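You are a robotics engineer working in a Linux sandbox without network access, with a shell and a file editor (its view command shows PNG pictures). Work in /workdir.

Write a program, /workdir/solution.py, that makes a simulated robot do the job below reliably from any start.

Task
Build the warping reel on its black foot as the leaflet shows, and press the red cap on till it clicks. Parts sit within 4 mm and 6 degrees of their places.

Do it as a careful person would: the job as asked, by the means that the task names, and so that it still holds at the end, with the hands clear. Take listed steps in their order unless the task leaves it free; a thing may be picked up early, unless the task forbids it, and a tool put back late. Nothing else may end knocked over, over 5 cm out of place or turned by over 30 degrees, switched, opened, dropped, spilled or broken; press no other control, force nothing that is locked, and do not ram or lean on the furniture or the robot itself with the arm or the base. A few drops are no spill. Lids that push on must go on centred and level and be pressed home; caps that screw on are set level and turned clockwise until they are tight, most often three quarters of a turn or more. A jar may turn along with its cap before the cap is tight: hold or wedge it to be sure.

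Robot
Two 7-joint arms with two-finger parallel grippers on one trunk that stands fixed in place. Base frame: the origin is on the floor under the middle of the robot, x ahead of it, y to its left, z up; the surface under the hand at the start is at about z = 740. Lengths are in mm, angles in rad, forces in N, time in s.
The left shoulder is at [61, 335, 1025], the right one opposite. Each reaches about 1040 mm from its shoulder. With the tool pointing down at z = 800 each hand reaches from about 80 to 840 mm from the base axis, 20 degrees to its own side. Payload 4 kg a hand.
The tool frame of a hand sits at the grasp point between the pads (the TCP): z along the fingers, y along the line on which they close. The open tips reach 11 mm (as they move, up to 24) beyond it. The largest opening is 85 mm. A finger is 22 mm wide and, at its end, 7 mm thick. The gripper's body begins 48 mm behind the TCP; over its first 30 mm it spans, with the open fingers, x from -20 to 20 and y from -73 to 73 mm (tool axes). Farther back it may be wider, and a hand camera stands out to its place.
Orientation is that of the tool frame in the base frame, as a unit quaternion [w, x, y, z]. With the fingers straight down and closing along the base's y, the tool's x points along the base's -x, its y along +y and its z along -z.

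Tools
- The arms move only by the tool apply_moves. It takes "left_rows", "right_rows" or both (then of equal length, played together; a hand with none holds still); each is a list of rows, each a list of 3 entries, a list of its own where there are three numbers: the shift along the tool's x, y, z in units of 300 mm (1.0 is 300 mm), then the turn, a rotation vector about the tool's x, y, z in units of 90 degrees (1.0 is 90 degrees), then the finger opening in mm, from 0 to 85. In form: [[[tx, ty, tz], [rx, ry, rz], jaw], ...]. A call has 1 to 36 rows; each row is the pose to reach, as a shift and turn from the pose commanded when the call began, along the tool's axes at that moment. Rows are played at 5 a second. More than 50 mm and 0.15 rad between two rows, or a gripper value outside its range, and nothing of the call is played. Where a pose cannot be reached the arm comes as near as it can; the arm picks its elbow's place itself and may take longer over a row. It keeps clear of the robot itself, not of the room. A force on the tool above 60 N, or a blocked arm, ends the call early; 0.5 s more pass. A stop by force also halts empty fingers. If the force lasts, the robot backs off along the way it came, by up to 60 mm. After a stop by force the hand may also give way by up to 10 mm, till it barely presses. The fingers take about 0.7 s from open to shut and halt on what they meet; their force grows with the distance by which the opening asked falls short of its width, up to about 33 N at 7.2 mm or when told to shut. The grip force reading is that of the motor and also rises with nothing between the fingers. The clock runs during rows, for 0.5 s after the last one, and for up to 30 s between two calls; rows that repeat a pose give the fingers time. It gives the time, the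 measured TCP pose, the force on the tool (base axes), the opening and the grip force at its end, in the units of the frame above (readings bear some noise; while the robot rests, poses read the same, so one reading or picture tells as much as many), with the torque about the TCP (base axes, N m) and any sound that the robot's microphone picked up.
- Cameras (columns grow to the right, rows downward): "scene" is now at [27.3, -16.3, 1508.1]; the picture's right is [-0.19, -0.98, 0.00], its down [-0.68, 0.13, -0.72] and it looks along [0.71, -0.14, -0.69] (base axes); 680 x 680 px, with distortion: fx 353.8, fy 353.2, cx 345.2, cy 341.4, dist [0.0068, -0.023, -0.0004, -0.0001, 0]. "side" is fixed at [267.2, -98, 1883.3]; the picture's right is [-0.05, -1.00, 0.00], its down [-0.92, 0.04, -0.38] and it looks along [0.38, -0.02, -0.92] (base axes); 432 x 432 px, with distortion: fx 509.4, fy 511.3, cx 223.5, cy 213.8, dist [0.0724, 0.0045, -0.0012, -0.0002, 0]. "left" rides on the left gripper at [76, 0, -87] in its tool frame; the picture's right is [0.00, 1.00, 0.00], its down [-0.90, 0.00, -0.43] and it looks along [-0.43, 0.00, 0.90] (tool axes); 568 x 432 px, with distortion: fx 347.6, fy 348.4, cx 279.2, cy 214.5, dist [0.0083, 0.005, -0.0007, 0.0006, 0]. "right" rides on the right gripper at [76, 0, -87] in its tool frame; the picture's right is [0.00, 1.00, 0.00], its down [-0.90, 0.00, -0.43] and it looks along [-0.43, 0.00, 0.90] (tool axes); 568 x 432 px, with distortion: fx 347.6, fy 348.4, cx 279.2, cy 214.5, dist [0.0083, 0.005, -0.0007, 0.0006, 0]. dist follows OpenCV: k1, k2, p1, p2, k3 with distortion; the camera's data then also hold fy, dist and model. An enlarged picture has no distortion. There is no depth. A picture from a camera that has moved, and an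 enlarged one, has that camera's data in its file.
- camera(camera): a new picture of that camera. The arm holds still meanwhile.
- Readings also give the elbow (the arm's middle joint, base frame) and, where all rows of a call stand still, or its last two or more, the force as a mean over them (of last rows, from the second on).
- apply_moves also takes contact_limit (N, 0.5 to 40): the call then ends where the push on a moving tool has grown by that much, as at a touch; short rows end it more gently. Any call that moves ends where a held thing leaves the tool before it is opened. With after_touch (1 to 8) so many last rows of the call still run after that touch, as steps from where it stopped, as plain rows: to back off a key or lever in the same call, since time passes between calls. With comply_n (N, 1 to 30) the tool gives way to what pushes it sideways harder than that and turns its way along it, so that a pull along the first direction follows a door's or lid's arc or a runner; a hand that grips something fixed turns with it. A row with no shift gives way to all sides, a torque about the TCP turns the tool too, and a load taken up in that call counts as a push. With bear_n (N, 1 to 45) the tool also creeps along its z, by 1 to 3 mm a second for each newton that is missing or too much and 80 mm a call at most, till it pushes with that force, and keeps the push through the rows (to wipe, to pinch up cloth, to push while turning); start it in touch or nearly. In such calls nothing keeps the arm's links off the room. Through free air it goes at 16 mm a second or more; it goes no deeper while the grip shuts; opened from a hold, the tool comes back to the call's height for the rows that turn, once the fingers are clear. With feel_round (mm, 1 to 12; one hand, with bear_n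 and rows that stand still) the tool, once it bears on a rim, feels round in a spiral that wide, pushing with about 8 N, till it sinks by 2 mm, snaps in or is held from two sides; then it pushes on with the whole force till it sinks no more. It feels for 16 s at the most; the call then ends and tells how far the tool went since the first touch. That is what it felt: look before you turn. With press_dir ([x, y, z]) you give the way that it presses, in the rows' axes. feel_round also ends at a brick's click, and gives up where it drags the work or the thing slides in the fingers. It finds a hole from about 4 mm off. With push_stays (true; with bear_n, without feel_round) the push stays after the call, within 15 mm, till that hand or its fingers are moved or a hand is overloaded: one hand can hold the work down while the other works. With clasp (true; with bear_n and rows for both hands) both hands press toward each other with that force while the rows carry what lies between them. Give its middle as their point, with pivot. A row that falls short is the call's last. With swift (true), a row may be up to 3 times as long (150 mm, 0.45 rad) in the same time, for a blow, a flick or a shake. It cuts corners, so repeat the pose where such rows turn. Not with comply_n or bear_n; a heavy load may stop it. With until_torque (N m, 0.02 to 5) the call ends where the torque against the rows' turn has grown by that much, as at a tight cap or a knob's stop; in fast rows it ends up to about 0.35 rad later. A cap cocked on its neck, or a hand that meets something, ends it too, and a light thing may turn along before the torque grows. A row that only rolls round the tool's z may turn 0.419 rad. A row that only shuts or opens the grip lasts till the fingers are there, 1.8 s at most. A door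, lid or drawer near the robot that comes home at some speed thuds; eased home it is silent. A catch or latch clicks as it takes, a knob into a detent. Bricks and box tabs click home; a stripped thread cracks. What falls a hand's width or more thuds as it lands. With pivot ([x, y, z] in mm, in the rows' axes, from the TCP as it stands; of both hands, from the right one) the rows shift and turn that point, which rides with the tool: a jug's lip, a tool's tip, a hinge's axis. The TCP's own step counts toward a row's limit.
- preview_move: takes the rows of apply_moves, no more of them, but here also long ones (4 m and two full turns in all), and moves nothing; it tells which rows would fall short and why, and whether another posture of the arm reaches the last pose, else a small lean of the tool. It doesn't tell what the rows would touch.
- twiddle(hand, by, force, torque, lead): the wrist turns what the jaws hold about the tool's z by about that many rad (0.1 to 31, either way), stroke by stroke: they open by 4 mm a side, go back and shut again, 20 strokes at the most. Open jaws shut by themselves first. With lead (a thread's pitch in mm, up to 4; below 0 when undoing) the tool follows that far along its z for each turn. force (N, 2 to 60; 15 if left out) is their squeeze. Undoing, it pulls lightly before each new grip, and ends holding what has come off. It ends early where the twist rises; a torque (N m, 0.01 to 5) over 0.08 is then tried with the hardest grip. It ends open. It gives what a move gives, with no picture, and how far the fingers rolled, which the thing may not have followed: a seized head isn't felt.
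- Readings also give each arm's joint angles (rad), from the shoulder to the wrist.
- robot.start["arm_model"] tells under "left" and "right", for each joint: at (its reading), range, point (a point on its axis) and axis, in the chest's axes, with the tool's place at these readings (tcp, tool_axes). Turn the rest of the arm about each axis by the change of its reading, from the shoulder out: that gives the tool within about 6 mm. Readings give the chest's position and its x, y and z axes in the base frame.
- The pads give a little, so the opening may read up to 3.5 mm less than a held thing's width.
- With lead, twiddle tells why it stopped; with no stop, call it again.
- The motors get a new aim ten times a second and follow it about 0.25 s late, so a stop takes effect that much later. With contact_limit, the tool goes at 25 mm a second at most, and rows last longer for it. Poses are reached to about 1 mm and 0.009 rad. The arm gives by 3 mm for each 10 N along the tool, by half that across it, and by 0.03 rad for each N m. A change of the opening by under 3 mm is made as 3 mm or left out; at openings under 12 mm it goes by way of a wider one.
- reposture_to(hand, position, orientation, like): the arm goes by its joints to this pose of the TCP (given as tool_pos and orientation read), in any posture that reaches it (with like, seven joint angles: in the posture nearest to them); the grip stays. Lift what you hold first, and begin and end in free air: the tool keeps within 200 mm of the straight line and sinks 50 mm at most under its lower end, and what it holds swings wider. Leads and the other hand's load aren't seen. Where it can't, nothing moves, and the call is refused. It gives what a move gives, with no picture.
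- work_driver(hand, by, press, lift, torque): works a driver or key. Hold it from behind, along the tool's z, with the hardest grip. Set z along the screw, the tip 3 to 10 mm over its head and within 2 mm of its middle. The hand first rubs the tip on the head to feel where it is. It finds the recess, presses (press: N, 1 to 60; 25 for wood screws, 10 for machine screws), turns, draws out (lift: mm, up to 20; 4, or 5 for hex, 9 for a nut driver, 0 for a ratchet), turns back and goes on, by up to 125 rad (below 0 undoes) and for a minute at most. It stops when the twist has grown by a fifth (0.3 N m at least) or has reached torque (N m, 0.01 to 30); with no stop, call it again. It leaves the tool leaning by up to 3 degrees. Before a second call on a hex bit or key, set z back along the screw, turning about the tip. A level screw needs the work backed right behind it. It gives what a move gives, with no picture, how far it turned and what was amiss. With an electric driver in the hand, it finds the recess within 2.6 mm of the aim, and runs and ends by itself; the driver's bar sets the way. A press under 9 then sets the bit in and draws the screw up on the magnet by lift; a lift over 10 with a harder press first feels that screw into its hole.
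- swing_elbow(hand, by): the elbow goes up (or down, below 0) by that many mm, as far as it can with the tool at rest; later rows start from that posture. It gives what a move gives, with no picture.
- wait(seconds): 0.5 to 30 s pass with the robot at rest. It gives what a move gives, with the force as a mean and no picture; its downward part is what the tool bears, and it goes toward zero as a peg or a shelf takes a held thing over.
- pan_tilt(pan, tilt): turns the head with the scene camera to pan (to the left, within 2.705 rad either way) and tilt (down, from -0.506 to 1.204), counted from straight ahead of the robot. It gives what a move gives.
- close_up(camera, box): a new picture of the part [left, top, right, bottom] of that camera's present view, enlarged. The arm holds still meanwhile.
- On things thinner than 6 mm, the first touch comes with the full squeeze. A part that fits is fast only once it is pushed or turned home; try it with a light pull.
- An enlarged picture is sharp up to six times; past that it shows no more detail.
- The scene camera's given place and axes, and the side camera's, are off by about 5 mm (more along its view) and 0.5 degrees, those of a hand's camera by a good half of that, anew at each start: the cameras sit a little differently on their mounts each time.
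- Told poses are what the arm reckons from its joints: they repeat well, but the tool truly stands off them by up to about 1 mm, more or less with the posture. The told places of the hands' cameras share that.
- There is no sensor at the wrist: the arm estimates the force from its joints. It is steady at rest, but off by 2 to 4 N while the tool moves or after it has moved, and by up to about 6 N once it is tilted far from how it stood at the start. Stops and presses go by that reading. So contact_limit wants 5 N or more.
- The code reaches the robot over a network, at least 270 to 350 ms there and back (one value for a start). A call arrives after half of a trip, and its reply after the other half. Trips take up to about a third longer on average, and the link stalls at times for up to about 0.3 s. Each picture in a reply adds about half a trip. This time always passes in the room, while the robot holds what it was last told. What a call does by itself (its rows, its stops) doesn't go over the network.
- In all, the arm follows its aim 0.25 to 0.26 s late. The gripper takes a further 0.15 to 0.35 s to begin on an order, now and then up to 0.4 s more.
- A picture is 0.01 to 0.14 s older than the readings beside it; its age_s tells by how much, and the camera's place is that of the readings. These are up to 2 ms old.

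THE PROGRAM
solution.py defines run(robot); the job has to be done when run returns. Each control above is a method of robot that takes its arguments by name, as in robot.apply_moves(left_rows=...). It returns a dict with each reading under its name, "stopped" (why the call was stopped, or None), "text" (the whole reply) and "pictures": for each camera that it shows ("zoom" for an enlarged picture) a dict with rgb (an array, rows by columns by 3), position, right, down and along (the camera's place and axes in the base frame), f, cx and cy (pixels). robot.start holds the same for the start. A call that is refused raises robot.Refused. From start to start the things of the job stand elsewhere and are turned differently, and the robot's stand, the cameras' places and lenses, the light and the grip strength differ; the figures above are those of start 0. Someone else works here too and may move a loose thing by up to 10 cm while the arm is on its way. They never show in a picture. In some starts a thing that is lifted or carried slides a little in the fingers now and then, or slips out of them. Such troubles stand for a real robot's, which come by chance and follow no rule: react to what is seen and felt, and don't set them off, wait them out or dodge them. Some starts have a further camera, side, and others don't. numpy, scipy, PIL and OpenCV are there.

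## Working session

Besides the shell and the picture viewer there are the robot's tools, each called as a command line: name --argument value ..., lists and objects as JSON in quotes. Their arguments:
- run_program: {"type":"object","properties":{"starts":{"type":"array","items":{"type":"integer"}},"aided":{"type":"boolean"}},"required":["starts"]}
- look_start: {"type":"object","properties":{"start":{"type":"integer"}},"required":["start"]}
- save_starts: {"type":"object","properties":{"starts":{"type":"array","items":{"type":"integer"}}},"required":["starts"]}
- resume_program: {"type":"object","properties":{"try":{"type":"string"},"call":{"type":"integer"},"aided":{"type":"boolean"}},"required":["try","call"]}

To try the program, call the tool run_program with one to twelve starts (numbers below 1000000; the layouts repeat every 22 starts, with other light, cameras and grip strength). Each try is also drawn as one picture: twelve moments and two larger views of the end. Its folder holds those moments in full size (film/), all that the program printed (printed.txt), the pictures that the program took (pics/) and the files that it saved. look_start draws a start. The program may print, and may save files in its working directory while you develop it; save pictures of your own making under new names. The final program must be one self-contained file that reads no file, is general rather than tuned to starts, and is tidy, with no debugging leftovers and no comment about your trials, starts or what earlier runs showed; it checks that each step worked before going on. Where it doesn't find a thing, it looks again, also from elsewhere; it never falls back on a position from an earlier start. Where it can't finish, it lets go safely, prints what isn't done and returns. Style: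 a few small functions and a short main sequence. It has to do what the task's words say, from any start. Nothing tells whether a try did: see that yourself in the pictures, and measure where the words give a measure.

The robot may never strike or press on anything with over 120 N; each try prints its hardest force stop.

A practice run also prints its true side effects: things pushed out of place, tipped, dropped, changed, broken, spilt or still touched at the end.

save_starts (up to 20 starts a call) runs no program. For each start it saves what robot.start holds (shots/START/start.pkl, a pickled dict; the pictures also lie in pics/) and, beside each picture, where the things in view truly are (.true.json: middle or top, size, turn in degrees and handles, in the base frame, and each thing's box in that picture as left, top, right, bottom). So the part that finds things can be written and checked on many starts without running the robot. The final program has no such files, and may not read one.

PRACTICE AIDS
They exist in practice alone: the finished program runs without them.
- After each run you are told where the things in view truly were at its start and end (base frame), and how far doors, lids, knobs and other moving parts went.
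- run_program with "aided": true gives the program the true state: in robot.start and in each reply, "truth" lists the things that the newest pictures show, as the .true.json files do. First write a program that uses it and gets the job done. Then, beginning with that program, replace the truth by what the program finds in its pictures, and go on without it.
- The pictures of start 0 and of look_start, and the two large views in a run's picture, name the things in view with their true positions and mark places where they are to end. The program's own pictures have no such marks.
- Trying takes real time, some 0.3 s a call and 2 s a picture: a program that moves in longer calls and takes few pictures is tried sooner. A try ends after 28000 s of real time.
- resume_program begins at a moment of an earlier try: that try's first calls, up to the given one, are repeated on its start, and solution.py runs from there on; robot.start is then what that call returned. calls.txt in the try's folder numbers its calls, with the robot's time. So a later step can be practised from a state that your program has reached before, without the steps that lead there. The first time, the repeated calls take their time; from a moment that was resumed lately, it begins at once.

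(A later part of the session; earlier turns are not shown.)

```bash
cd /workdir; cat dev/p5_grip.py dev/p6_bench.py
```

```text
# ---------------------------------------------------------------- choosing grips

HOVER = 42.0
BEST_TILT = {RING: 55, ARM: 35, STAVE: 28, CAP: 20}
TILTS = (-35, -28, -20, -8, 8, 20, 28, 35, 42, 48, 52, 55, 58)


def level_frame(thing):
    """The thing's pose, turned by quarter turns so that its z points most nearly up."""
    pose = thing.pose if thing.shape is ARM else thing.pose @ turn(z=bearing(thing.pose[2]))
    quarters = [turn(x, y) for x, y in ((0, 0), (180, 0), (90, 0), (-90, 0), (0, 90), (0, -90))]
    return max((pose @ quarter for quarter in quarters), key=lambda level: level[2, 2])


def low_grip(tilt, width, height, depth):
    """The tool's pose round a spot: the pads' lowest corner at a height, and their middle at a depth over it."""
    pose, slope = pointing(0, tilt), np.tan(np.radians(abs(tilt)))
    ahead = (min(depth / slope, 22 * np.hypot(1, slope) - depth * slope) - depth * slope) / 2 * np.sign(tilt)
    corner = carry(pose, (-11 * np.sign(tilt), 0, tip_reach(width)))
    return frame((-ahead, 0, height) - corner) @ pose


def grips(thing):
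    """The ways to take a part as it lies, each as a cost and the tool's pose in the part's own axes."""
    level = inv(thing.pose) @ level_frame(thing)
    on_end = thing.shape is not ARM and abs(level[2, 2]) > 0.9
    for heading in range(0, 360, 15 if on_end else 90):
        side = level @ turn(z=heading)
        length, width, height = np.abs(carry(inv(side), thing.shape.corners)).max(0)
        if width > 30:
            continue
        if height > 30:
            yield from ((0, side @ shift(z=height - 32) @ pointing(0, tilt) @ shift(z=-6)) for tilt in TILTS)
            continue
        backs = {ARM: ((0, 46), (1.5, 58), (3, 72), (5, 98)), STAVE: ((0, 44), (0, -44), (3, 0))}.get(
            thing.shape, ((0, 0),) if thing.shape is RING and on_end else ((0, 0), (1, 3), (1, -3), (3, 6), (3, -6)))
        for tilt, (cost, back), lift in product(TILTS, backs, (0, 1, 2, 3) if on_end else (0, 2)):
            tool = low_grip(tilt, 2 * width, min(0.275 * height, 2.2) + lift - height, min(height, 8))
            yield cost + 1.2 * lift, side @ shift(-back) @ tool


def variants(shape, pose):
    """All the poses that look the same as this one."""
    flips = [pose, pose @ turn(x=180)] if shape in (RING, STAVE) else [pose]
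    return [flip @ turn(z=spin) for flip in flips for spin in range(0, 360, 180 if shape is ARM else 15)]


def tilt_of(tool):
    """How far the fingers are tilted from straight down toward the camera's side."""
    return np.degrees(np.arctan2(tool[2, 0], -tool[2, 2]))


def awkwardness(hand, pose, rise):
    """The cost of coming down to a pose: for a rolled wrist, a stretched or cramped arm and slanting jaws."""
    if abs(pose[2, 1]) > 0.4 or not -42 < tilt_of(pose) < 72 or not (
            hand.reaches(pose) and hand.reaches(shift(z=rise + 8) @ pose)):
        return np.inf
    stretch = norm(pose[:3, 3] - WRIST_BEHIND * pose[:3, 2] - hand.shoulder)
    return (hand.facing(pose) / 50) ** 2 + max(stretch - 670, 380 - stretch, 0) / 25 + 4 * abs(pose[2, 1])


def crowding(hand, pose, opening, things, rise):
    """The cost of the things that the open hand passes on its way straight down to a pose."""
    gap = 7.0
    for z in (0, *np.linspace(9, rise, 2 + int(rise / 30))):
        gap = min(gap, hand.clearance(shift(z=z) @ pose, things, opening) + 6.5 * (z == 0))
        if gap < (7 if z == 0 else 1.5):
            return np.inf
    return 1.5 * (7 - gap)


def cheapest(options, further_cost):
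    """Of (cost, option), the least total cost and its option, working out further costs only where needed."""
    least, best = np.inf, None
    for cost, option in sorted(options, key=lambda option: option[0]):
        if cost >= least - 0.3:
            break
        total = cost + further_cost(option)
        least, best = (total, option) if total < least else (least, best)
    return least, best


class Goal:
    """A place to bring a part to: straight down from `rise` over it, with the camera on top if it is a seat."""

    def __init__(self, shape, pose, rise, is_seat):
        self.shape, self.pose, self.rise, self.is_seat = shape, pose, rise, is_seat
        self.variants = np.array(variants(shape, pose))

    def poses(self, tool):
        """The variants of the goal, with a round part turned so that the jaws of this grip are level in some."""
        return self.variants @ turn(z=-wrapped(bearing(tool[:3, 1]), 15) * (self.shape is not ARM))

    def tilt_costs(self, tool):
        """For each variant of the goal, the cost of the tilt that the tool would have there."""
        tools = (self.poses(tool) @ tool).transpose(1, 2, 0)
        tilts, level = tilt_of(tools), np.abs(tools[2, 1]) < 0.3
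        if self.is_seat:
            return np.where(level & (tilts > 14) & (tilts < 72), np.abs(tilts - BEST_TILT[self.shape]) / 5, np.inf)
        return np.where(level & (tilts > -41) & (tilts < 61), 0.0, np.inf)

    def best(self, hand, tool, things):
        """The cost of bringing the part here with this grip, and the variant of the goal to take for it."""
        opening = width_across(self.shape, tool) + 10
        options = [(awkwardness(hand, pose @ tool, self.rise), pose)
                   for cost, pose in zip(self.tilt_costs(tool), self.poses(tool))
                   if cost < np.inf and hand.reaches(aside(pose @ tool, 180, 70 if self.is_seat else 30, self.rise))]
        return cheapest(options, lambda pose: crowding(hand, pose @ tool, opening, things, self.rise))


def best_grip(hand, thing, tools, goal, things, balked):
    """The cost and the best of these grips with which the hand can both take the part and bring it to the goal."""
    onward, options = {}, []
    for cost, tool in tools:
        cost += goal.tilt_costs(tool).min()
        if cost < np.inf and all(span(pose, thing.pose @ tool) > 40 for pose in balked):
            options.append((cost + awkwardness(hand, thing.pose @ tool, HOVER), tool))

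    def further_cost(tool):
        alike = tuple(np.round([*tool[2], norm(tool[:2, 3])], 2))
        if alike not in onward:
            onward[alike] = goal.best(hand, tool, things)[0]
        if onward[alike] == np.inf:
            return np.inf
        return onward[alike] + crowding(hand, thing.pose @ tool, width_across(thing.shape, tool) + 13, things, HOVER)

    return cheapest(options, further_cost)


# ---------------------------------------------------------------- the work bench

ORDER = (RING, ARM, ARM, STAVE, STAVE, STAVE, STAVE, ARM, ARM, CAP)


class Bench:
    """What is known of the things on the table, and the looks that keep it up to date."""

    def __init__(self, robot):
        self.robot, readings = robot, dict(robot.start)
        self.left, self.right = self.hands = Hand(robot, "left", readings), Hand(robot, "right", readings)
        self.head_picture = self.overview = self.table = self.foot = self.leaflet = self.rack = None
        self.head_correction = np.eye(4)
        self.built, self.loose, self.balked = [], [], []
        self.begun = self.looks = 0

    def parts(self, shape):
        return [part for part in self.built if part.shape is shape]

    def fixed(self):
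        return [thing for thing in (self.foot, self.leaflet, self.rack, *self.built) if thing]

    def things(self, but=None):
        return [thing for thing in self.fixed() + self.loose if thing is not but]

    def lacking(self):
        """The shapes of the parts that the reel still lacks, in their order."""
        return [shape for k, shape in enumerate(ORDER) if ORDER[:k].count(shape) >= len(self.parts(shape))]

    def next_shape(self):
        return next(iter(self.lacking()), None)

    def missing(self, shape):
        """How many parts of this shape are neither on the reel nor known to lie somewhere."""
        return ORDER.count(shape) - sum(part.shape is shape for part in self.built + self.loose)

    def strike_off(self, part):
        """Notes that a part is no longer where it was; from now on the next seat is in doubt."""
        (self.built if part in self.built else self.loose).remove(part)
        self.begun, self.looks = len(self.built) + 1, 0

    def in_doubt(self):
        """Whether the next part has been taken already, so that it may have got onto its seat."""
        return self.begun > len(self.built)

    def hands_for(self, point):
        return sorted(self.hands, key=lambda hand: norm(point - hand.shoulder))

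    def on_axle(self, part):
        """Whether a part is well down the axle, where it might jam or be fast if it were simply pulled up."""
        level = {RING: UPPER_CROSS - 10, ARM: UPPER_CROSS - 10, CAP: CAP_LEVEL + 4}.get(part.shape, 0)
        return norm((part.at - self.foot.at)[:2]) < 8 and part.at[2] < TABLE_Z + level

    def covering(self):
        """The topmost arm, if the next part is a stave and an upper arm lies over its seat."""
        if self.next_shape() is STAVE and is_covered(Thing(STAVE, self.seat().pose), self.built):
            return self.parts(ARM)[-1]
        return None

    def bring_in(self, hand):
        """Gets the other hand out of this one's way."""
        for other in self.hands:
            if other is not hand:
                other.park(self.things())

    def get_ready(self):
        """Gets a first overview, and sets all three cameras right by the foot."""
        self.find_fixtures()
        self.survey()
        for hand in self.hands:
            self.calibrate(hand)
        measured = self.foot.at.copy()
        self.survey()
        offset, eye = frame(measured - self.foot.at), View(self.head_picture).pose
        if norm(offset[:3, 3]) > 30:
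            raise Trouble("the foot is not where it was")
        self.head_correction = inv(eye) @ offset @ eye @ self.head_correction
        self.table = carry(offset, self.table)
        move_all(self.things(), offset)

    def find_fixtures(self):
        """Finds the table, the foot and the leaflet with the head's camera."""
        for hand in self.hands:
            if self.foot is None:
                hand.move(frame(hand.rest[:3, 3], hand.aim[:3, :3]))
                hand.straighten()
            hand.park(self.things())
        for pan, tilt in ((0, 0.85), (0.15, 0.7), (-0.15, 0.95)):
            self.left.note(self.robot.pan_tilt(pan=pan, tilt=tilt))
            self.head_picture = self.robot.camera(camera="scene")["pictures"]["scene"]
            view = View(self.head_picture, self.head_correction)
            self.table, self.foot = table_outline(view), find_foot(view)
            self.leaflet = self.foot and find_leaflet(view.keep_to(self.table), self.foot)
            if self.leaflet:
                return
        raise Trouble("the foot and the leaflet are not in sight")

    def calibrate(self, hand):
        """Works out how the hand's camera sits on its mount, from looks at the foot."""
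        self.bring_in(hand)
        marks, sights = np.array([(0, 0, 12), (0, 0, AXLE_TOP - 8)]), []
        for swing, tilt, distance in ((0, 45, 300), (45, 58, 230), (0, 28, 290), (-45, 58, 230)):
            for pose in hand.viewpoints(self.foot.at + 80 * UP, self.things(), (distance, distance + 40), swing,
                                        tilts=(tilt, tilt + 10)):
                hand.travel(pose, self.things(), pause=1)
                view = hand.view()
                guesses = [Thing(FOOT, frame(place)) for place in foot_places(view, self.foot)]
                foot = best_of(guesses, [view], [], (5, 5, 5, 0, 0, 0), 12)[0]
                if fit([foot], [view], [], (5, 5, 5, 1, 1, 0)) > 0.5:
                    sights.append((view.pose, carry(inv(view.pose) @ foot.pose, marks)))
                    self.foot.pose = shift(*foot.at[:2], TABLE_Z)
        if len(sights) < 2:
            raise Trouble(f"the {hand.name} hand's camera doesn't see the foot")

        def misses(values):
            correction, foot = shift(*values[:3]) @ turn(*values[3:6]), shift(*values[6:], TABLE_Z)
            errors = [(carry(inv(pose @ correction) @ foot, marks) - seen) / (0.5, 0.5, 0.8) for pose, seen in sights]
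            return np.r_[np.ravel(errors), values[:6] / (2, 2, 3, 0.25, 0.25, 0.25)]

        values = least_squares(misses, np.r_[np.zeros(6), self.foot.at[:2]], loss="soft_l1").x
        if np.abs(misses(values)).max() > 7:
            raise Trouble("the foot has moved between two looks")
        hand.correction = hand.correction @ shift(*values[:3]) @ turn(*values[3:6])
        self.foot.pose = shift(*values[6:], TABLE_Z)

    def head_view(self, points):
        """A picture of some points from the head's camera, with both hands away; the reel's pose follows it."""
        for hand in self.hands:
            hand.park(self.things())
        part = zoom_box(self.head_picture, View(self.head_picture).pose, points)
        view = View(self.robot.close_up(camera="scene", box=part)["pictures"]["zoom"], self.head_correction)
        self.follow_foot(view, [])
        self.follow_arms([view], [], 180)
        return view.keep_to(self.table)

    def hand_views(self, point, radius=None):
        """Two pictures of a place from a hand's camera, enlarged to a radius round it if one is given.

        Till a part has been taken, each further look comes from another side.
        """
        distances, sidestep = ((200, 250, 300, 350), 0.4) if radius else ((300, 350, 400), 0.25)
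        swing, views = (0, 30, -30, 55, -55)[self.looks % 5], []
        self.looks += 1
        for hand in self.hands_for(point):
            for pose in [] if views else hand.viewpoints(point, self.things(), distances, swing, sidestep):
                self.bring_in(hand)
                hand.travel(pose, self.things())
                views.append(hand.view(radius and ball(point, radius)).keep_to(self.table))
        return views

    def survey(self):
        """Looks over the whole table."""
        self.overview = self.head_view(box((400, 880), self.foot.at[1] + np.array([-560, 620]), (TABLE_Z,)))
        self.scan([self.overview], ARM)
        self.rack = find_rack(self.overview, [thing for thing in self.things(but=self.rack)
                                              if thing.shape is not STAVE or thing in self.built]) or self.rack
        for shape in (RING, CAP, STAVE):
            self.scan([self.overview], shape)

    def inspect(self, point, shape, close):
        """Looks at a place with a hand's camera, and notes the parts of this shape there."""
        radius = {RING: 75, CAP: 50}.get(shape) if close else None
        if views := self.hand_views(point, radius):
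            if self.rack:
                refit(self.rack, views, self.things(but=self.rack), 8, (3, 3, 0, 0, 0, 1), 0.5)
            self.scan(views, shape, point if radius or shape in (ARM, STAVE) else None)

    def scan(self, views, shape, focus=None):
        """Replaces what is known of the loose parts of this shape by what the views show.

        Close views that are aimed at a focus make sure of the parts that are there, or that they show whole.
        """
        def aimed_at(pose):
            return focus is not None and norm((pose[:3, 3] - focus)[:2]) < 60

        def whole(part):
            return all(view.shows(carry(part.pose, shape.skin)).mean() > 0.7 for view in views)

        seated = []
        if self.in_doubt() and shape is self.next_shape() and shape is not CAP:
            seated = self.check_seat(views, aimed_at(self.seat().pose))
        known = [thing for thing in self.things() if thing in self.fixed() or thing.shape is not shape]
        earlier = [old for old in self.loose if old.shape is shape]
        in_sight = [old for old in earlier if all(view.shows(ball(old.at, 12), known).any() for view in views)]
        wanted = ORDER.count(shape) - len(self.parts(shape))
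        found = seated + (staves_in(self.rack, views, known + seated) if shape is STAVE and self.rack else [])
        if len(found) < wanted:
            spot = {ARM: spot_arms, RING: spot_ring, CAP: spot_cap, STAVE: spot_lying_staves}[shape]
            found += spot(views, known + found, in_sight)
        for part in found:
            part.sure = aimed_at(part.pose) or (focus is not None and whole(part) and part not in seated)
            part.score = likeness([part], views, known)
        found += [old for old in earlier if not (old in in_sight and whole(old))
                  and all(norm(new.at - old.at) > 22 for new in found + self.parts(shape))]
        found.sort(key=lambda part: -part.score)
        self.loose = [thing for thing in self.loose if thing.shape is not shape] + found[:wanted]

    def take_stock(self):
        """Looks afresh at everything, and from close by at a seat that a part may have got onto."""
        count = len(self.built)
        self.survey()
        if self.in_doubt():
            self.inspect(self.seat().pose[:3, 3], self.next_shape(), True)
        if len(self.built) > count:
            self.survey()

    def check_seat(self, views, sure, seat=None):
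        """Looks for the next part at its seat. If it surely sits right it counts to the reel, and else it is given."""
        shape, seat = self.next_shape(), self.seat().pose if seat is None else seat
        found = spot_on_seat(shape, seat, views, self.fixed())
        for part in found if sure else ():
            spin = turn_of(inv(seat) @ part.pose)[2] * (shape is ARM)
            if (abs(part.at[2] - seat[2, 3]) < 5 and angle_between(part.pose[:3, 2], seat[:3, 2]) < 4
                    and (abs(spin) < 20 or not self.parts(ARM))):
                self.built.append(Thing(shape, seat @ turn(z=spin)))
                return []
        return found

    def check_staves(self):
        """Looks whether all the staves still stand, from close by if in doubt. One that doesn't is loose again."""
        view = self.head_view(ball(self.foot.at + 100 * UP, 230))
        for stave in self.parts(STAVE):
            others = self.things(but=stave)
            if not is_upright(stave, [view], others, 0.5) and (views := self.hand_views(stave.at)):
                if not is_upright(stave, views, others, 0.35):
                    self.strike_off(stave)
                    return self.scan(views, STAVE, stave.at)
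        return None

    def follow_foot(self, view, others):
        """Brings the place of the reel up to date, unless the hand hides the foot."""
        reel = [self.foot, *self.built]
        hidden = view.shows(carry(self.foot.pose, FOOT_RIM), reel + others).mean() < 0.3
        if hidden and view.hand and self.next_shape() is STAVE:
            return None
        for place in foot_places(view, self.foot):
            foot, *built = (Thing(thing.shape, frame(place - self.foot.at) @ thing.pose) for thing in reel)
            if refit(foot, [view], others + built, 12, (3, 3, 0, 0, 0, 0), 0.42):
                return move_all(reel, frame((foot.at - self.foot.at) * (1, 1, 0)))
        raise Trouble("the foot is not where it was")

    def follow_arms(self, views, others, spin=25):
        """Brings the turn of each arm of the reel up to date."""
        arms, staves = self.parts(ARM), self.parts(STAVE)
        if arms:
            search(arms + staves, views[:1], others + [self.foot], 0, spin)
        for side in range(min(len(arms), 2)):
            group = arms[side::2] + [stave for stave in staves if arms[side].gap([stave.at - 69 * UP]) < 0]
            rest = others + [part for part in (self.foot, *self.built) if part not in group]
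            search(group, views, rest, 0, 3)
            fit(group, views, rest, (0, 0, 0, 0, 0, 1))

    def seat(self):
        """Where the next part belongs."""
        shape, arms = self.next_shape(), self.parts(ARM)
        count = len(arms)
        if shape is STAVE:
            holes = (carry(arm.pose, (x, 0, 0))[:2] for arm in arms for x in (HOLE_X, -HOLE_X))
            hole = next(hole for hole in holes if all(norm(hole - stave.at[:2]) > 30 for stave in self.parts(STAVE)))
            return Goal(shape, shift(*hole, TABLE_Z + LOWER_CROSS + 69), 25, True)
        level = {RING: BOSS_TOP + 4, CAP: CAP_LEVEL, ARM: LOWER_CROSS if count < 2 else UPPER_CROSS}[shape]
        pose = shift(*self.foot.at[:2], TABLE_Z + level)
        if shape is ARM:
            yaw = bearing(arms[max(count - 2, 0)].pose[:3, 0]) + 90 * (count == 1) if count else self.first_yaw()
            pose = pose @ turn(z=yaw) @ turn(x=180 * (count % 2))
        return Goal(shape, pose, TABLE_Z + AXLE_TOP + 8 - Thing(shape, pose).lowest(), True)

    def first_yaw(self):
        """The turn for the lower cross that is clear of the leaflet and within the left hand's reach."""
        def cost(yaw):
            poses = [shift(*self.foot.at[:2], TABLE_Z + LOWER_CROSS) @ turn(z=yaw + side) for side in (0, 90)]
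            room = min(Thing(ARM, pose).clearance([self.leaflet, *filter(None, [self.rack])]) for pose in poses)
            tools = [pose @ shift(-53, 0, 18) @ pointing(0, 42) for pose in poses]
            return (30 - room) / 3 + sum(min(awkwardness(self.left, tool, 176), 50) for tool in tools)

        return min(range(-110, 0, 5), key=cost)

    def resting_places(self, shape):
        """Where a part can be put down: in the rack, or on the bare table in ways that may lead to a better grip."""
        for hole in RACK_HOLES if shape is STAVE and self.rack else ():
            if Thing(STAVE, self.rack.pose @ shift(*hole)).clearance(self.things(but=self.rack)) > 15:
                yield Goal(shape, self.rack.pose @ shift(*hole), 25, False)
        attitudes = {RING: [turn()], STAVE: [turn(y=90)], CAP: [turn(), turn(y=90)],
                     ARM: [turn(x=180 * (len(self.parts(ARM)) % 2)), turn(y=90)]}[shape]
        spots = sorted(product((470, 530), range(-400, 401, 100)), key=lambda at: abs(abs(at[1]) - 240) + at[0] / 2)
        for attitude in attitudes:
            yaws = (0,) if attitude[2, 2] > 0.9 and shape is not ARM else (0, 90, 180, 270, 45, 135, 225, 315)
            for yaw, side in product(yaws, (1, -1)):
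                poses = (shift(*spot, TABLE_Z - Thing(shape, attitude).lowest()) @ turn(z=yaw) @ attitude
                         for spot in spots if spot[1] * side > 0)
                yield from (Goal(shape, pose, HOVER, False) for pose in islice(filter(
                    lambda pose: self.is_bare(Thing(shape, pose)), poses), 1))

    def is_bare(self, thing):
        """Whether the table is bare under and round a thing."""
        ground = np.vstack([carry(thing.pose, thing.shape.skin) + step for step in ball(0, 30)])
        ground[:, 2] = TABLE_Z
        green = self.overview.sample(self.overview.colours["green"], self.overview.pixels(ground))
        return green.mean() > 0.97 and thing.clearance(self.things()) >= 30
```

```bash
cd /workdir; cat dev/p7_job.py; cat dev/footer.py; cat dev/build.sh
```

```text
# ---------------------------------------------------------------- taking a part

def plan(bench, thing, seat, steps, others):
    """The hand, grip and goal of the first of so many moves that bring a part to its seat; None if there are none."""
    tools = list(grips(thing))
    for goal in bench.resting_places(thing.shape) if steps > 1 else [seat]:
        for hand in bench.hands_for((thing.at + goal.pose[:3, 3] * (steps > 1)) / (1 + (steps > 1))):
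            tool = best_grip(hand, thing, tools, goal, others, bench.balked)[1]
            if tool is not None:
                if steps == 1 or plan(bench, Thing(thing.shape, goal.pose), seat, steps - 1, others):
                    return hand, tool, goal
                break
    return None


def choose(bench):
    """The loose part to go on next, with its plan; None if it turns out to be on its seat.

    Parts that aren't known are looked for, also from elsewhere.
    """
    def rank(part):
        wrong_way_up = shape is ARM and abs(part.pose[2, 2] - seat.pose[2, 2]) > 0.3
        return part.clearance([bench.foot, *bench.built]) > 25, wrong_way_up, norm((part.at - bench.foot.at)[:2])

    shape, seat, count, hopeless = bench.next_shape(), bench.seat(), len(bench.built), []
    looks = chain([bench.survey], (partial(bench.inspect, np.array([x, bench.foot.at[1] + y, TABLE_Z]), shape, False)
                                   for y in (-250, 0, -500, 250, 500) for x in (780, 560)))
    while len(bench.built) == count:
        parts = [part for part in bench.loose if part.shape is shape and part not in hopeless]
        part = min(parts, key=rank, default=None)
        if (part is None or all(rank(part)[:2])) and bench.missing(shape) and (look := next(looks, None)):
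            look()
        elif part is None:
            raise Trouble(f"there is no {shape.name} that can be taken")
        elif not part.sure:
            in_rack = shape is STAVE and bench.rack and bench.rack.gap(part.corners()) < -5
            bench.inspect(carry(bench.rack.pose, (39, 0, 70)) if in_rack else part.at, shape, True)
            bench.loose = [other for other in bench.loose if other is not part]
        else:
            for steps in (1, 2, 3):
                if move := plan(bench, part, bench.seat(), steps, bench.things(but=part)):
                    return part, *move
            bench.balked.clear()
            if norm((part.at - seat.pose[:3, 3])[:2]) < 8:
                raise Trouble(f"a {shape.name} is stuck over its seat")
            hopeless.append(part)
    return None


def take(bench, hand, thing, tool):
    """Looks at the part once more from just over it, then grips and lifts it."""
    shape, others = thing.shape, bench.things(but=thing)
    bench.bring_in(hand)
    bench.balked.append(thing.pose @ tool)
    hand.opening = width_across(shape, tool) + 13
    hover = HOVER + 33 * (thing.corners()[:, 2].max() > (thing.pose @ tool)[2, 3] + 15)
    onward = [thing.pose @ tool, hand.at_height(thing.pose @ tool, 220)]
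    hand.travel(shift(z=hover) @ onward[0], bench.things(), onward)
    if hand.ease(onward) < GOOD_EASE:
        hand.unwind(bench.things())
        hand.travel(shift(z=hover) @ onward[0], bench.things(), onward)
    thing.sure = False
    if not refit(thing, [hand.view(thing.surroundings(16))], others, 5, (2, 2, 0.4, 0.5, 0.5, 2),
                 LEAST_SCORE[shape] - 0.07):
        raise Trouble(f"the {shape.name} is not where it was")
    target = thing.pose @ tool
    free = hand.move(shift(z=hover) @ target) and hand.feel((14 - hover) * UP, 10)
    if free:
        hand.settle(shift(z=14) @ target, 0.6)
        free = hand.feel(-14 * UP, 7, 12) or hand.pose[2, 3] < target[2, 3] + (5 if shape is ARM else 1.5)
    if not free:
        hand.move(shift(z=30) @ hand.aim)
        raise Trouble(f"something is in the way of the fingers at the {shape.name}")
    hand.set_fingers(0)
    if abs(hand.width - width_across(shape, tool) + 0.75) > 3.25:
        hand.set_fingers(width_across(shape, tool) + 13)
        hand.move(shift(z=HOVER) @ hand.aim)
        raise Trouble(f"the fingers missed the {shape.name}")
    grip = inv(hand.pose) @ thing.pose
    hand.held, hand.grip = thing, shift(y=-carry(grip, nearest_on_axis(shape, tool))[1]) @ grip
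    bench.strike_off(thing)
    bench.balked.clear()
    lift(bench, hand)


def nearest_on_axis(shape, tool):
    """The point of the part's long axis that lies between the pads."""
    return tool[:3, 3] * {ARM: (1, 0, 0), STAVE: (0, 0, 1)}.get(shape, (0, 0, 0))


def set_upright(hand):
    """Turns a leaning stave upright about its lower peg, which would jam if it were drawn out of its hole like that."""
    axis = level_frame(hand.held)[:3, 2]
    if angle_between(axis, UP) > 2:
        hand.feel_to(turn(*np.degrees(np.cross(axis, UP)), about=hand.held.at - 66 * axis) @ hand.aim, 9, 12)


def lift(bench, hand):
    """Lifts the part as far as nothing is over it, unless it is on the axle."""
    part = hand.held
    if part.shape is STAVE and abs(part.pose[2, 2]) > 0.9:
        set_upright(hand)
    if norm((part.at - bench.foot.at)[:2]) > 8:
        hand.rise(bench.things())
    elif not bench.on_axle(part):
        hand.feel((TABLE_Z + AXLE_TOP + 10 - part.lowest()) * UP, 8)


def measure_held(hand, views, others=()):
    """Finds how the part sits in the fingers, where it may have slid. An arm can't roll between the flat pads."""
    shape, pad = hand.held.shape, carry(hand.pose, (0, 0, 12))
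    slips = [(0, 0), (-5, 0), (5, 0), (-11, 0), (11, 0), (0, 5), (-5, 5), (5, 5), (0, 11)]
    guesses = [Thing(shape, shift(z=-sunk) @ turn(*angle * hand.pose[:3, 1], about=pad) @ hand.held.pose)
               for angle, sunk in slips]
    slack = (2, 2, 2, 0 if shape is ARM else 3, 3, 2)
    best, score = best_of(guesses, views, others, slack, 6, axes=hand.held.pose[:3, :3])
    if score < 0.45:
        raise Trouble(f"the {shape.name} doesn't show in the fingers")
    hand.held.pose, hand.grip = best.pose, inv(hand.pose) @ best.pose


def let_go(hand):
    hand.held = None
    hand.set_fingers(round(hand.width) + 12)
    hand.move(hand.aim @ shift(z=-32), step=15)


def put_down(bench, hand, *goals):
    """Puts the held part down at a goal or the first place that the hand can get to, or leaves it on the axle.

    Where a part has slid up between the fingers, they may have to touch the table before it does.
    """
    part = hand.held
    if bench.on_axle(part):
        return let_go(hand)
    poses = (goal.best(hand, inv(hand.grip) @ shift(z=-slid), bench.things())[1]
             for slid in (0, 10) for goal in chain(goals, bench.resting_places(part.shape)))
    pose = next((pose for pose in poses
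                 if pose is not None and hand.has_way(shift(z=25) @ pose @ inv(hand.grip), bench.things())), None)
    if pose is None:
        raise Trouble(f"there is no place to put the {part.shape.name} down")
    hand.travel(shift(z=25) @ pose @ inv(hand.grip), bench.things(), [pose @ inv(hand.grip)], pause=2)
    with suppress(Trouble):
        measure_held(hand, [hand.view(part.surroundings(10))])
    hand.move(shift(z=22) @ pose @ inv(hand.grip))
    hand.settle(shift(z=22) @ pose @ inv(hand.grip), 0.6)
    hand.feel(-24 * UP, 6, 7)
    part.pose, part.sure = shift(*(part.at - pose[:3, 3])[:2]) @ pose, True
    bench.loose.append(part)
    let_go(hand)


# ---------------------------------------------------------------- putting a part on

def stand_by(bench, hand, over, mate):
    """A pose close to the one over the seat, and not yet tried, from which the camera sees what the part goes on."""
    around = mate + circle(11, 0, count=8)[:, :3]
    for way, swing in product((22, 30, 38, 46, 56, 68, 82), (180, 90, -90, 135, -135)):
        pose = aside(over, swing, way, 6)
        if (not any(solid.hides(around, hand.camera_pose(pose)[:3, 3], 1).any() for solid in hand.solids(pose))
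                and hand.reaches(pose) and hand.clearance(pose, bench.things()) > 6
                and all(span(tried, pose) > 20 for tried in bench.balked)):
            bench.balked.append(pose)
            return pose
    raise Trouble(f"there is no place from which to see the seat of the {hand.held.shape.name}")


def measure_seat(bench, hand, views, seat):
    """The seat as the views show it, from the hole or the axle's tip that the part goes on."""
    shape = hand.held.shape
    bench.follow_foot(views[0], [hand.held])
    bench.follow_arms(views, [hand.held])
    now = bench.seat().pose
    if shape is STAVE:
        outward = bearing(now[:3, 3] - bench.foot.at)
        mate, others = Thing(ARM_END, shift(*now[:2, 3], TABLE_Z + LOWER_CROSS) @ turn(z=outward)), []
    else:
        mate, others = Thing(AXLE_TIP, bench.foot.pose), bench.built
    if not refit(mate, views[1:], [hand.held, *others], 6, (1, 1, 2 if shape is STAVE else 0.3, 0, 0, 0), 0.35):
        raise Trouble(f"the seat of the {shape.name} doesn't show")
    spin = wrapped(bearing(now[:3, 0]) - bearing(seat[:3, 0]), 180) if shape is ARM and bench.parts(ARM) else 0
    return frame((*mate.at[:2], now[2, 3]), (turn(z=spin) @ seat)[:3, :3])


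def line_up(bench, hand, goal):
    """Brings the held part exactly over its seat, and gives the seat."""
    part, seat = hand.held, goal.best(hand, inv(hand.grip), bench.things())[1]
    if seat is None:
        raise Trouble(f"the {part.shape.name} can't be brought to its seat with this grip")
    mate = seat[:3, 3] - 60 * UP if part.shape is STAVE else bench.foot.at + (AXLE_TOP - 6) * UP
    over = shift(z=goal.rise) @ seat @ inv(hand.grip)
    hand.travel(stand_by(bench, hand, over, mate), bench.things(), [over, seat @ inv(hand.grip)], pause=2)
    views = [hand.view(), hand.view(np.vstack([ball(mate, 16), ball(part.at, 32 if part.shape is RING else 20)]))]
    measure_held(hand, views)
    seat = measure_seat(bench, hand, views, seat)
    bench.balked.clear()
    over = shift(z=goal.rise) @ seat @ inv(hand.grip)
    if not hand.move(shift(z=6) @ over, over):
        raise Trouble(f"the {part.shape.name} was held up over its seat")
    hand.settle(over)
    return seat


def line_up_on_axle(bench, hand):
    """Levels a held part that is on the axle already, raises it clear of its seat and turns it; gives the seat."""
    part, views = hand.held, [hand.view(), hand.view(ball(hand.held.at, 32))]
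    measure_held(hand, views, bench.fixed())
    bench.follow_arms(views, [part])
    seat = min(bench.seat().variants, key=partial(span, part.pose))
    level = frame((*seat[:2, 3], part.at[2]), seat[:3, :3]) @ turn(z=turn_of(inv(seat) @ part.pose)[2])
    rise = max(seat[2, 3] + 21 - part.at[2], 2)
    for pose in (level, shift(z=rise) @ level, frame(level[:3, 3] + rise * UP, seat[:3, :3])):
        if not hand.feel_to(pose @ inv(hand.grip), 9):
            raise Trouble(f"the {part.shape.name} is stuck on the axle")
    return seat


def lower_to(hand, seat, height, force, speed):
    """Lowers the held part to a height over its seat, feeling round for the hole where it catches on an edge."""
    meant = seat[:2, 3].copy()
    for catches in range(3):
        way = (seat[:3, 3] - hand.held.at) * (0.7, 0.7, 1) + height * UP
        if way[2] > -2.5 or hand.feel(way, force, speed):
            return True
        left = hand.held.at[2] - seat[2, 3]
        if left < 5.5 or catches == 2 or (hand.held.shape is ARM and 8 < left < 22):
            break
        if left > 8:
            hand.press(9, feel_round=2 + catches)
            if norm(hand.held.at[:2] - meant) > 8:
                break
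            seat[:2, 3] = hand.held.at[:2]
    return left < 5.5


def lower(hand, seat):
    """Lowers the held part onto its seat, wriggling an arm into the other's notch; tells whether it got there."""
    entered, notch_down = hand.held.at[2] - seat[2, 3] - 34, hand.held.shape is ARM and bool(seat[2, 2] < 0)
    stages = [(entered, 7, 10)] if entered > 21 else [(21, 7, 10)] * notch_down
    stages += [(height, 10, 25) for height in np.arange(21, entered, 50)[::-1]]
    if not all(lower_to(hand, seat, *stage) for stage in stages):
        return False
    for height in (13, 5) if notch_down else ():
        hand.wriggle(hand.held.at[2] - seat[2, 3] - height)
    return lower_to(hand, seat, -1.5, 7, 10)


def press_home(hand):
    """Presses the cap on till it clicks; where no click is heard, a light pull tells whether it is fast."""
    for force in (14, 22, 30):
        hand.press(force)
        if hand.heard & {"snap", "click"}:
            break
    hand.press(2)
    return bool(hand.heard & {"snap", "click"}) or not hand.feel(6 * UP, 6, 4)


def put_on(bench, hand):
    """Puts the held part on its seat, lets go, and checks that it is there: the cap by its click, the rest by sight."""
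    shape, count = hand.held.shape, len(bench.built)
    if bench.on_axle(hand.held):
        seat = hand.held.pose if shape is CAP else line_up_on_axle(bench, hand)
    else:
        seat = line_up(bench, hand, bench.seat())
    hand.heard.clear()
    if not (lower(hand, seat) and (shape is not CAP or press_home(hand))):
        lift(bench, hand)
        raise Trouble(f"the {shape.name} doesn't go home")
    let_go(hand)
    if shape is CAP:
        bench.built.append(Thing(shape, seat))
    else:
        bench.loose += bench.check_seat([hand.view(Thing(shape, seat).surroundings(18))], True, seat)
    if len(bench.built) == count:
        raise Trouble(f"the {shape.name} doesn't sit right")


# ---------------------------------------------------------------- the job

def mend(bench):
    """Checks the staves before more goes over them, and takes off the arms over one that has to go in anew."""
    if STAVE not in bench.lacking():
        bench.check_staves()
    while arm := bench.covering():
        if not (move := plan(bench, arm, Goal(ARM, arm.pose, HOVER, True), 1, bench.things(but=arm))):
            raise Trouble("the upper cross can't be taken off again")
        hand, tool, _ = move
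        take(bench, hand, arm, tool)
        put_down(bench, hand)


def fetch(bench):
    """Takes the next part with a grip that suits its seat, and gives the hand; None if the part is on its seat."""
    for _ in range(4):
        if not (choice := choose(bench)):
            return None
        part, hand, tool, goal = choice
        take(bench, hand, part, tool)
        if goal.is_seat:
            return hand
        put_down(bench, hand, goal)
    raise Trouble(f"no good grip on the {bench.next_shape().name} was found")


def add_part(bench, failures):
    """Puts the next part on the reel. After a failure it looks round again, or takes the part afresh."""
    hand, count = next((hand for hand in bench.hands if hand.held), None), len(bench.built)
    if hand and (failures % 3 == 0 or hand.held.shape is not bench.next_shape()):
        put_down(bench, hand)
    if not (hand and hand.held):
        if failures:
            bench.take_stock()
        if len(bench.built) > count:
            return
        mend(bench)
        hand = fetch(bench)
    if hand:
        put_on(bench, hand)


def persist(robot, step, tries):
    """Does a step, telling it how often it has failed, till it works; tells whether it did."""
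    for failures in range(tries):
        try:
            step(failures)
            return True
        except (Trouble, robot.Refused) as trouble:
            print(trouble)
    return False


def stand_back(bench, hand, failures):
    """Lets go of what the hand still holds, on the table or else on what is under it, and clears the hand away."""
    if hand.held and not failures:
        put_down(bench, hand)
    if hand.held:
        hand.feel((TABLE_Z - hand.held.lowest()) * UP, 7)
        let_go(hand)
    if failures:
        hand.move(shift(z=30) @ hand.aim)
    hand.park(bench.things())


def run(robot):
    bench = Bench(robot)
    if persist(robot, lambda failures: bench.get_ready(), 3):
        for _ in range(2 * len(ORDER)):
            if not (bench.lacking() and persist(robot, partial(add_part, bench), 10)):
                break
    for hand in bench.hands:
        persist(robot, partial(stand_back, bench, hand), 3)
    if bench.lacking():
        print("Not done:", ", ".join(shape.name for shape in bench.lacking()))


# ================================================================ DEV FOOTER
_MAXT=7; _STOCK=True; _DROPS=__DROPS__; _SAVE=__SAVE__; _STATE='__STATE__'
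import time as _time, pickle as _pickle, traceback as _tb, inspect as _insp
_S = dict(n=0, bench=None, truth={}, t0=_time.time())
def _desc(t):
    return f"{t.shape.name or 'x'} {np.round(t.at,1).tolist()} yaw {bearing(t.pose[:3,0]):.1f} lean {np.round(np.degrees(np.arcsin(np.clip(t.pose[:2,2],-1,1))),1).tolist()}{'' if t.pose[2,2]>0 else ' DOWN'}"
def _log(*a):
    b=_S['bench']; print(f"[{b.left.readings.get('time',0):.0f}s #{_S['n']}]" if b else '', *a)
class _Robot:
    def __init__(s, r): s._r=r; s.start=r.start
    def __getattr__(s, name):
        f=getattr(s._r,name)
        if not callable(f) or isinstance(f,type): return f
        def g(**k):
            try: r=f(**k)
            except s._r.Refused as e: _log('   REFUSED',name,str(e)[:200]); raise
            _S['n']+=1
            if 'truth' in r: _S['truth']=r['truth']
            if r.get('stopped'): _log('   stopped:',r['stopped'][:110])
            for key in r:
                if 'sound' in key or 'hear' in key: _log('   SOUND',repr(key),r[key],[l for l in r['text'].splitlines() if str(r[key]) in l])
            for p in r.get('pictures',{}).values(): p['call']=_S['n']
            return r
        return g
def _ov(tag, things, views, others=()):
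    ims=[]
    for view in views:
        im=np.clip(view.rgb,0,255).astype(np.uint8)[:,:,::-1].copy()
        for t in things:
            P,_=visible_edges([t],view,[o for o in list(others)+list(things) if o is not t])
            for u,v in view.pixels(P): cv2.circle(im,(int(round(u*16)),int(round(v*16))),10,(255,255,0),-1,cv2.LINE_AA,4)
        ims.append(cv2.copyMakeBorder(im,0,max(0,440-im.shape[0]),0,0,cv2.BORDER_CONSTANT))
    h=min(i.shape[0] for i in ims)
    cv2.imwrite(f"ov_{_S['n']:03d}_{tag}.jpg",np.hstack([i[:h] for i in ims]),[1,88])
_names={id(v):k for k,v in list(globals().items()) if isinstance(v,Shape)}
def _dump(tag, views, **extra):
    b=_S['bench']; T=lambda t:t and (_names[id(t.shape)],t.pose.copy(),t.sure)
    _pickle.dump(dict(tag=tag,views=[(v._call,v._corr,v._hand) for v in views],foot=T(b.foot),leaflet=T(b.leaflet),rack=T(b.rack),built=[T(t) for t in b.built],loose=[T(t) for t in b.loose],table=b.table,
        hands={h.name:(h.pose,T(h.held),h.grip,h.correction) for h in (b.left,b.right)},truth=_S['truth'],**extra),open(f"st_{_S['n']:03d}_{tag}.pkl",'wb'))
_vi=View.__init__
def _view_init(s,picture,correction=np.eye(4),hand=()):
    _vi(s,picture,correction,hand); s._call=np.array(picture['position']).tolist()+[picture['f'],picture['cx'],picture['cy']]; s._corr=correction; s._hand=(hand[0].pose,hand[0].shape.corners[:,1].max()*2-15) if len(hand) else None
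View.__init__=_view_init
def _wrap(owner,name,after=None,before=None):
    f=owner[name] if isinstance(owner,dict) else getattr(owner,name)
    def g(*a,**k):
        if before: before(*a,**k)
        r=None
        try:
            r=f(*a,**k); return r
        finally:
            if after:
                try: after(r,*a,**k)
                except Exception: _tb.print_exc()
    if isinstance(owner,dict): owner[name]=g
    else: setattr(owner,name,g)
_G=globals()
_wrap(Bench,'__init__',lambda r,b,*a:_S.update(bench=b))
_wrap(Bench,'find_fixtures',lambda r,b:_log('fixtures',_desc(b.foot),_desc(b.leaflet)))
_wrap(Bench,'calibrate',lambda r,b,h:_log('calib',h.name,np.round(h.correction[:3,3],2),np.round(turn_of(h.correction),2),_desc(b.foot)))
def _after_scan(r,b,views,shape,sure=None):
    _log('scan',len(views),shape.name,'' if sure is None else 'sure')
    if len(views)>1 or shape is STAVE: _ov('scan',b.things(),views)
    for t in b.loose+[b.rack]*(STAVE is shape and b.rack is not None):
        if t.shape is shape or t is b.rack: _log('     ',_desc(t),t.sure,round(likeness([t],views,b.things(but=t)),2))
_wrap(Bench,'scan',_after_scan,lambda b,views,shape,sure=None:_dump('scan_'+_names[id(shape)],views,shape=_names[id(shape)]))
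def _after_fit(r,thing,views,others,*a,**k):
    who=_insp.stack()[2].function
    if who=='<genexpr>': who=_insp.stack()[3].function
    if who in ('take','measure_seat','calibrate','follow_foot','inspect'): _log('   fit',who,_desc(thing),r,round(likeness([thing],views,others),2))
    if who in ('take',): _ov(who,[thing],views,others); _dump(who,views,thing=(_names[id(thing.shape)],thing.pose))
_wrap(_G,'refit',_after_fit)
def _after_best(r,guesses,views,others,*a,**k):
    who=_insp.stack()[2].function
    if who=='spot_on_seat':
        _log('   seated?',_desc(r[0]),round(r[1],2),round(colour_share(r[0],views,others),2))
        if _insp.stack()[4].function=='put_on': _ov('seated',[r[0]],views,others); _dump('seated',views,thing=(_names[id(r[0].shape)],r[0].pose))
_wrap(_G,'best_of',_after_best)
def _after_upright(r,stave,views,others,least):
    up,ln=Thing(STAVE,frame(stave.at)),Thing(STAVE,frame(stave.at)); search([up],views,others,2); sway(ln,views,others)
    a=fit([up],views,others,(1,1,0.5,0.5,0.5,0)); b=fit([ln],views,others,(1,1,0.5,2,2,0))
    _log('   upright?',r,len(views),np.round(stave.at[:2]),round(a,2),'lean',np.round(np.degrees(ln.pose[:2,2]),1),round(b,2),'glint',is_covered(stave,others) and [round(float(hole_light(stave,v)),2) for v in views])
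    if not r or len(views)>1: _ov('upright',[ln],views,others)
    if stave is _S['bench'].parts(STAVE)[0] or len(views)>1: _dump('upright',views)
_wrap(_G,'is_upright',_after_upright)
def _tool(p): return f"at {np.round(p[:3,3],1).tolist()} head {wrapped(bearing(p[:3,1])+90):.0f} tilt {np.degrees(np.arccos(-p[2,2])):.0f}"
_wrap(_G,'take',lambda r,b,h,t,tool:_log('took',h.name,h.width,_tool(h.pose),h.readings[h.name+'_joint angles']),lambda b,h,t,tool:_log('TAKE',_desc(t),_tool(t.pose@tool)))
def _before_held(h,views,o=()): _S['g0']=h.held.pose.copy(); _dump('held',views)
_wrap(_G,'measure_held',lambda r,h,views,o=():_log('held',_desc(h.held),'moved',np.round(h.held.at-_S['g0'][:3,3],1),np.round(turn_of(h.held.pose@inv(_S['g0'])),1),round(likeness([h.held],views,o),2)),_before_held)
_wrap(_G,'measure_seat',lambda r,b,h,views,seat:(_log('seat',r is not None and np.round(r[:3,3],1),_tool(h.pose),h.readings[h.name+'_joint angles']),_ov('seat',[h.held,b.foot]+b.built,views)))
_wrap(_G,'lower',lambda r,h,seat:_log('lowered:',r,'off',h.held and np.round(h.held.at-seat[:3,3],1),h.readings[h.name+'_ft_force']),lambda h,seat:_log('over: off',np.round(h.held.at-seat[:3,3],1)))
_wrap(_G,'let_go',lambda r,h:_log('   let go',np.round(h.pose[:3,3]-(_S['lg']@shift(z=-32))[:3,3],1)) if norm(h.pose[:3,3]-(_S['lg']@shift(z=-32))[:3,3])>2.5 else 0,lambda h:_S.update(lg=h.pose))
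def _save(r,b,shape):
    T=lambda t:t and (_names[id(t.shape)],t.pose.copy(),t.sure)
    small=lambda p:{k:(np.zeros(v.shape,np.uint8) if k=='rgb' else v) for k,v in p.items()}
    st={k:v for k,v in b.robot.start.items() if k not in ('pictures','truth')}; st['pictures']={k:small(v) for k,v in b.robot.start['pictures'].items()}
    b.left.note(b.robot.wait(seconds=0.5))
    d=dict(green=np.packbits(b.overview.colours['green']>0),ov=(b.overview.f,b.overview.centre,b.overview.pose,b.overview.rgb.shape),start=st,head=small(b.head_picture),hc=b.head_correction,table=b.table,foot=T(b.foot),leaflet=T(b.leaflet),rack=T(b.rack),built=[T(t) for t in b.built],loose=[T(t) for t in b.loose],
           hands={h.name:(h.aim,h.opening,h.correction) for h in (b.left,b.right)},n=_S['n'])
    import zlib; open(f"bench_{_S['n']}.z",'wb').write(zlib.compress(_pickle.dumps(d))); _log('SAVED',len(b.built),'built')
if _SAVE:
    _wrap(_G,'put_on',lambda r,b,h:h.held or _save(r,b,None)); _wrap(Bench,'get_ready',lambda r,b:_save(r,b,None))
if _STATE:
    import zlib,base64
    _D=_pickle.loads(zlib.decompress(base64.b64decode(_STATE))); _S['n']=_D['n']
    def _T(t):
        if not t: return None
        x=Thing(_G[t[0]],t[1]); x.sure=t[2]; return x
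    def _restore(b):
        b.head_picture,b.head_correction,b.table=_D['head'],_D['hc'],_D['table']
        b.foot,b.leaflet,b.rack=_T(_D['foot']),_T(_D['leaflet']),_T(_D['rack']); b.built=[_T(t) for t in _D['built']]; b.loose=[_T(t) for t in _D['loose']]
        if 'ov' in _D:
            v=b.overview=View.__new__(View); v.f,v.centre,v.pose,sh=_D['ov']; v.eye=v.pose[:3,3]; v.rgb=np.zeros(sh,np.uint8); v.colours={'green':np.unpackbits(_D['green'])[:sh[0]*sh[1]].reshape(sh[:2]).astype(np.float32)}
        for h in (b.left,b.right):
            h.aim,h.opening,h.correction=_D['hands'][h.name]
            if h.aim is None: h.aim=h.pose
        b.begun=len(b.built)+1
        if 'held' in _D:
            h=getattr(b,_D['held'][0]); h.held=_T(_D['held'][1]); h.held.pose=shift(z=_D['held'][2])@h.held.pose; h.grip=inv(h.pose)@h.held.pose; h.opening=0; b.begun=len(b.built)+1
        if _STOCK: b.take_stock()
    Bench.get_ready=_restore
_play=Hand.play
def _drop_play(h,poses,**k):
    b=_S['bench']; n=len(b.built)
    if h.held and _DROPS.get(n) and {'travel','line_up'}<={f.function for f in _insp.stack()}:
        i=max(1,int(len(poses)*_DROPS[n].pop(0))); _play(h,poses[:i]); _log('DROP',_desc(h.held)); h.opening=round(h.width)+15
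        h.held=None; _play(h,poses[i:i+2] or poses[-1:]); h.opening=0; _play(h,[h.aim]*3)
        raise Trouble('test drop')
    if h.held and _DROPS.get(f'low{n}') and 'lower' in {f.function for f in _insp.stack()} and 'bear_n' not in k:
        want=_DROPS[f'low{n}'][0]=(lambda w:float(np.random.default_rng().uniform(*w)) if isinstance(w,tuple) else w)(_DROPS[f'low{n}'][0]); seat=b.seat().pose[2,3]; hs=[(p@h.grip)[2,3]-seat for p in poses]
        if min(hs)<=want:
            _DROPS[f'low{n}'].pop(0); i=1+next(j for j,z in enumerate(hs) if z<=want); _play(h,poses[:i],**k); _log('DROP',_desc(h.held)); held=h.held
            h.opening=round(h.width)+6; h.held=None; _play(h,[h.aim]*4); h.opening=0; _play(h,[h.aim]*3); h.held=held; _log('   width',h.width); h.check_hold(True)
    ok=_play(h,poses,**k)
    if 'bear_n' in k or k.get('contact_limit')==16: _log('   PRESS',{a:v for a,v in k.items() if a!='press_dir'},np.round(poses[-1][:3,3],1),np.round(h.pose[:3,3],1),h.readings[h.name+'_ft_force'],h.readings.get('the '+h.name+' tool went since the first touch'))
    elif not ok and h.readings['stopped'] and h.held: _log('   held at',np.round(h.held.at,1),h.readings[h.name+'_ft_force'])
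    elif not ok and not h.readings['stopped']:
        m=inv(poses[-1])@h.pose; _log('   MISSED',h.name,np.round(m[:3,3],1),np.round(turn_of(m),1),h.joints.tolist(),_tool(poses[-1]),len(poses))
    return ok
Hand.play=_drop_play
def _timed(owner,name):
    t=[]
    _wrap(owner,name,lambda r,*a,**k:(lambda d:d>1.5 and _log('   CPU',name,round(d,1)))(_time.process_time()-t.pop()),lambda *a,**k:t.append(_time.process_time()))
for _o,_n in ((_G,'plan'),(Hand,'travel'),(Bench,'scan'),(Hand,'viewpoints'),(_G,'measure_held'),(_G,'find_rack'),(Bench,'seat'),(_G,'stand_by')): _timed(_o,_n)
_ea=Hand.ease
def _ease(h,poses): e=_ea(h,poses); _S.setdefault('ease',[]).append(round(float(e),2)); return e
Hand.ease=_ease
def _after_travel(r,h,*a,**k):
    e=_S.pop('ease',[]); now=h.linkage.leeway(h.joints,[h.pose],0)[0]
    if len(e)>1 or now<0.4 or min(e,default=0)<0.35: _log('   travel',h.name,e[:3],len(e),max(e,default=0),'now',round(now,2),h.joints.tolist())
_wrap(Hand,'travel',_after_travel)
_wrap(Hand,'nod',lambda r,h,*a:_log('NOD',r,_tool(h.pose),h.joints.tolist())); _wrap(Hand,'unwind',lambda r,h,*a:_log('UNWOUND',h.name,h.joints.tolist()))
_ti=Trouble.__init__
class _Abort(Exception): pass
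def _trouble(s,*a):
    _ti(s,*a); _log('TROUBLE',*a); k=len(_S['bench'].built); _S.setdefault('tr',[]).append(k)
    if _S['tr'].count(k)>_MAXT: raise _Abort()
Trouble.__init__=_trouble
_run=run
def run(robot):
    r=_Robot(robot)
    if _STATE: r.start={**_D['start'],**{k:v for k,v in robot.start.items() if k!='pictures'}}
    try: _run(r)
    except _Abort: pass
    finally: _log('END wall',round(_time.time()-_S['t0']),'cpu',round(_time.process_time()))
#!/bin/bash
# build.sh [final | nosave | path/to/bench_N.z]
cd /workdir; cat dev/p[0-9]_*.py > solution.py
if [ "$1" != final ]; then python3 - "$1" <<'E' >> solution.py
import sys,base64,os
a=sys.argv[1]; st=base64.b64encode(open(a,'rb').read()).decode() if os.path.isfile(a) else ''
print(open('dev/footer.py').read().replace('__SAVE__',str(a!='nosave')).replace('__STATE__',st).replace('__DROPS__',os.environ.get('DROPS','{}')))
E
fi
python3 -c "import ast;ast.parse(open('/workdir/solution.py').read())"; wc -l solution.py
```

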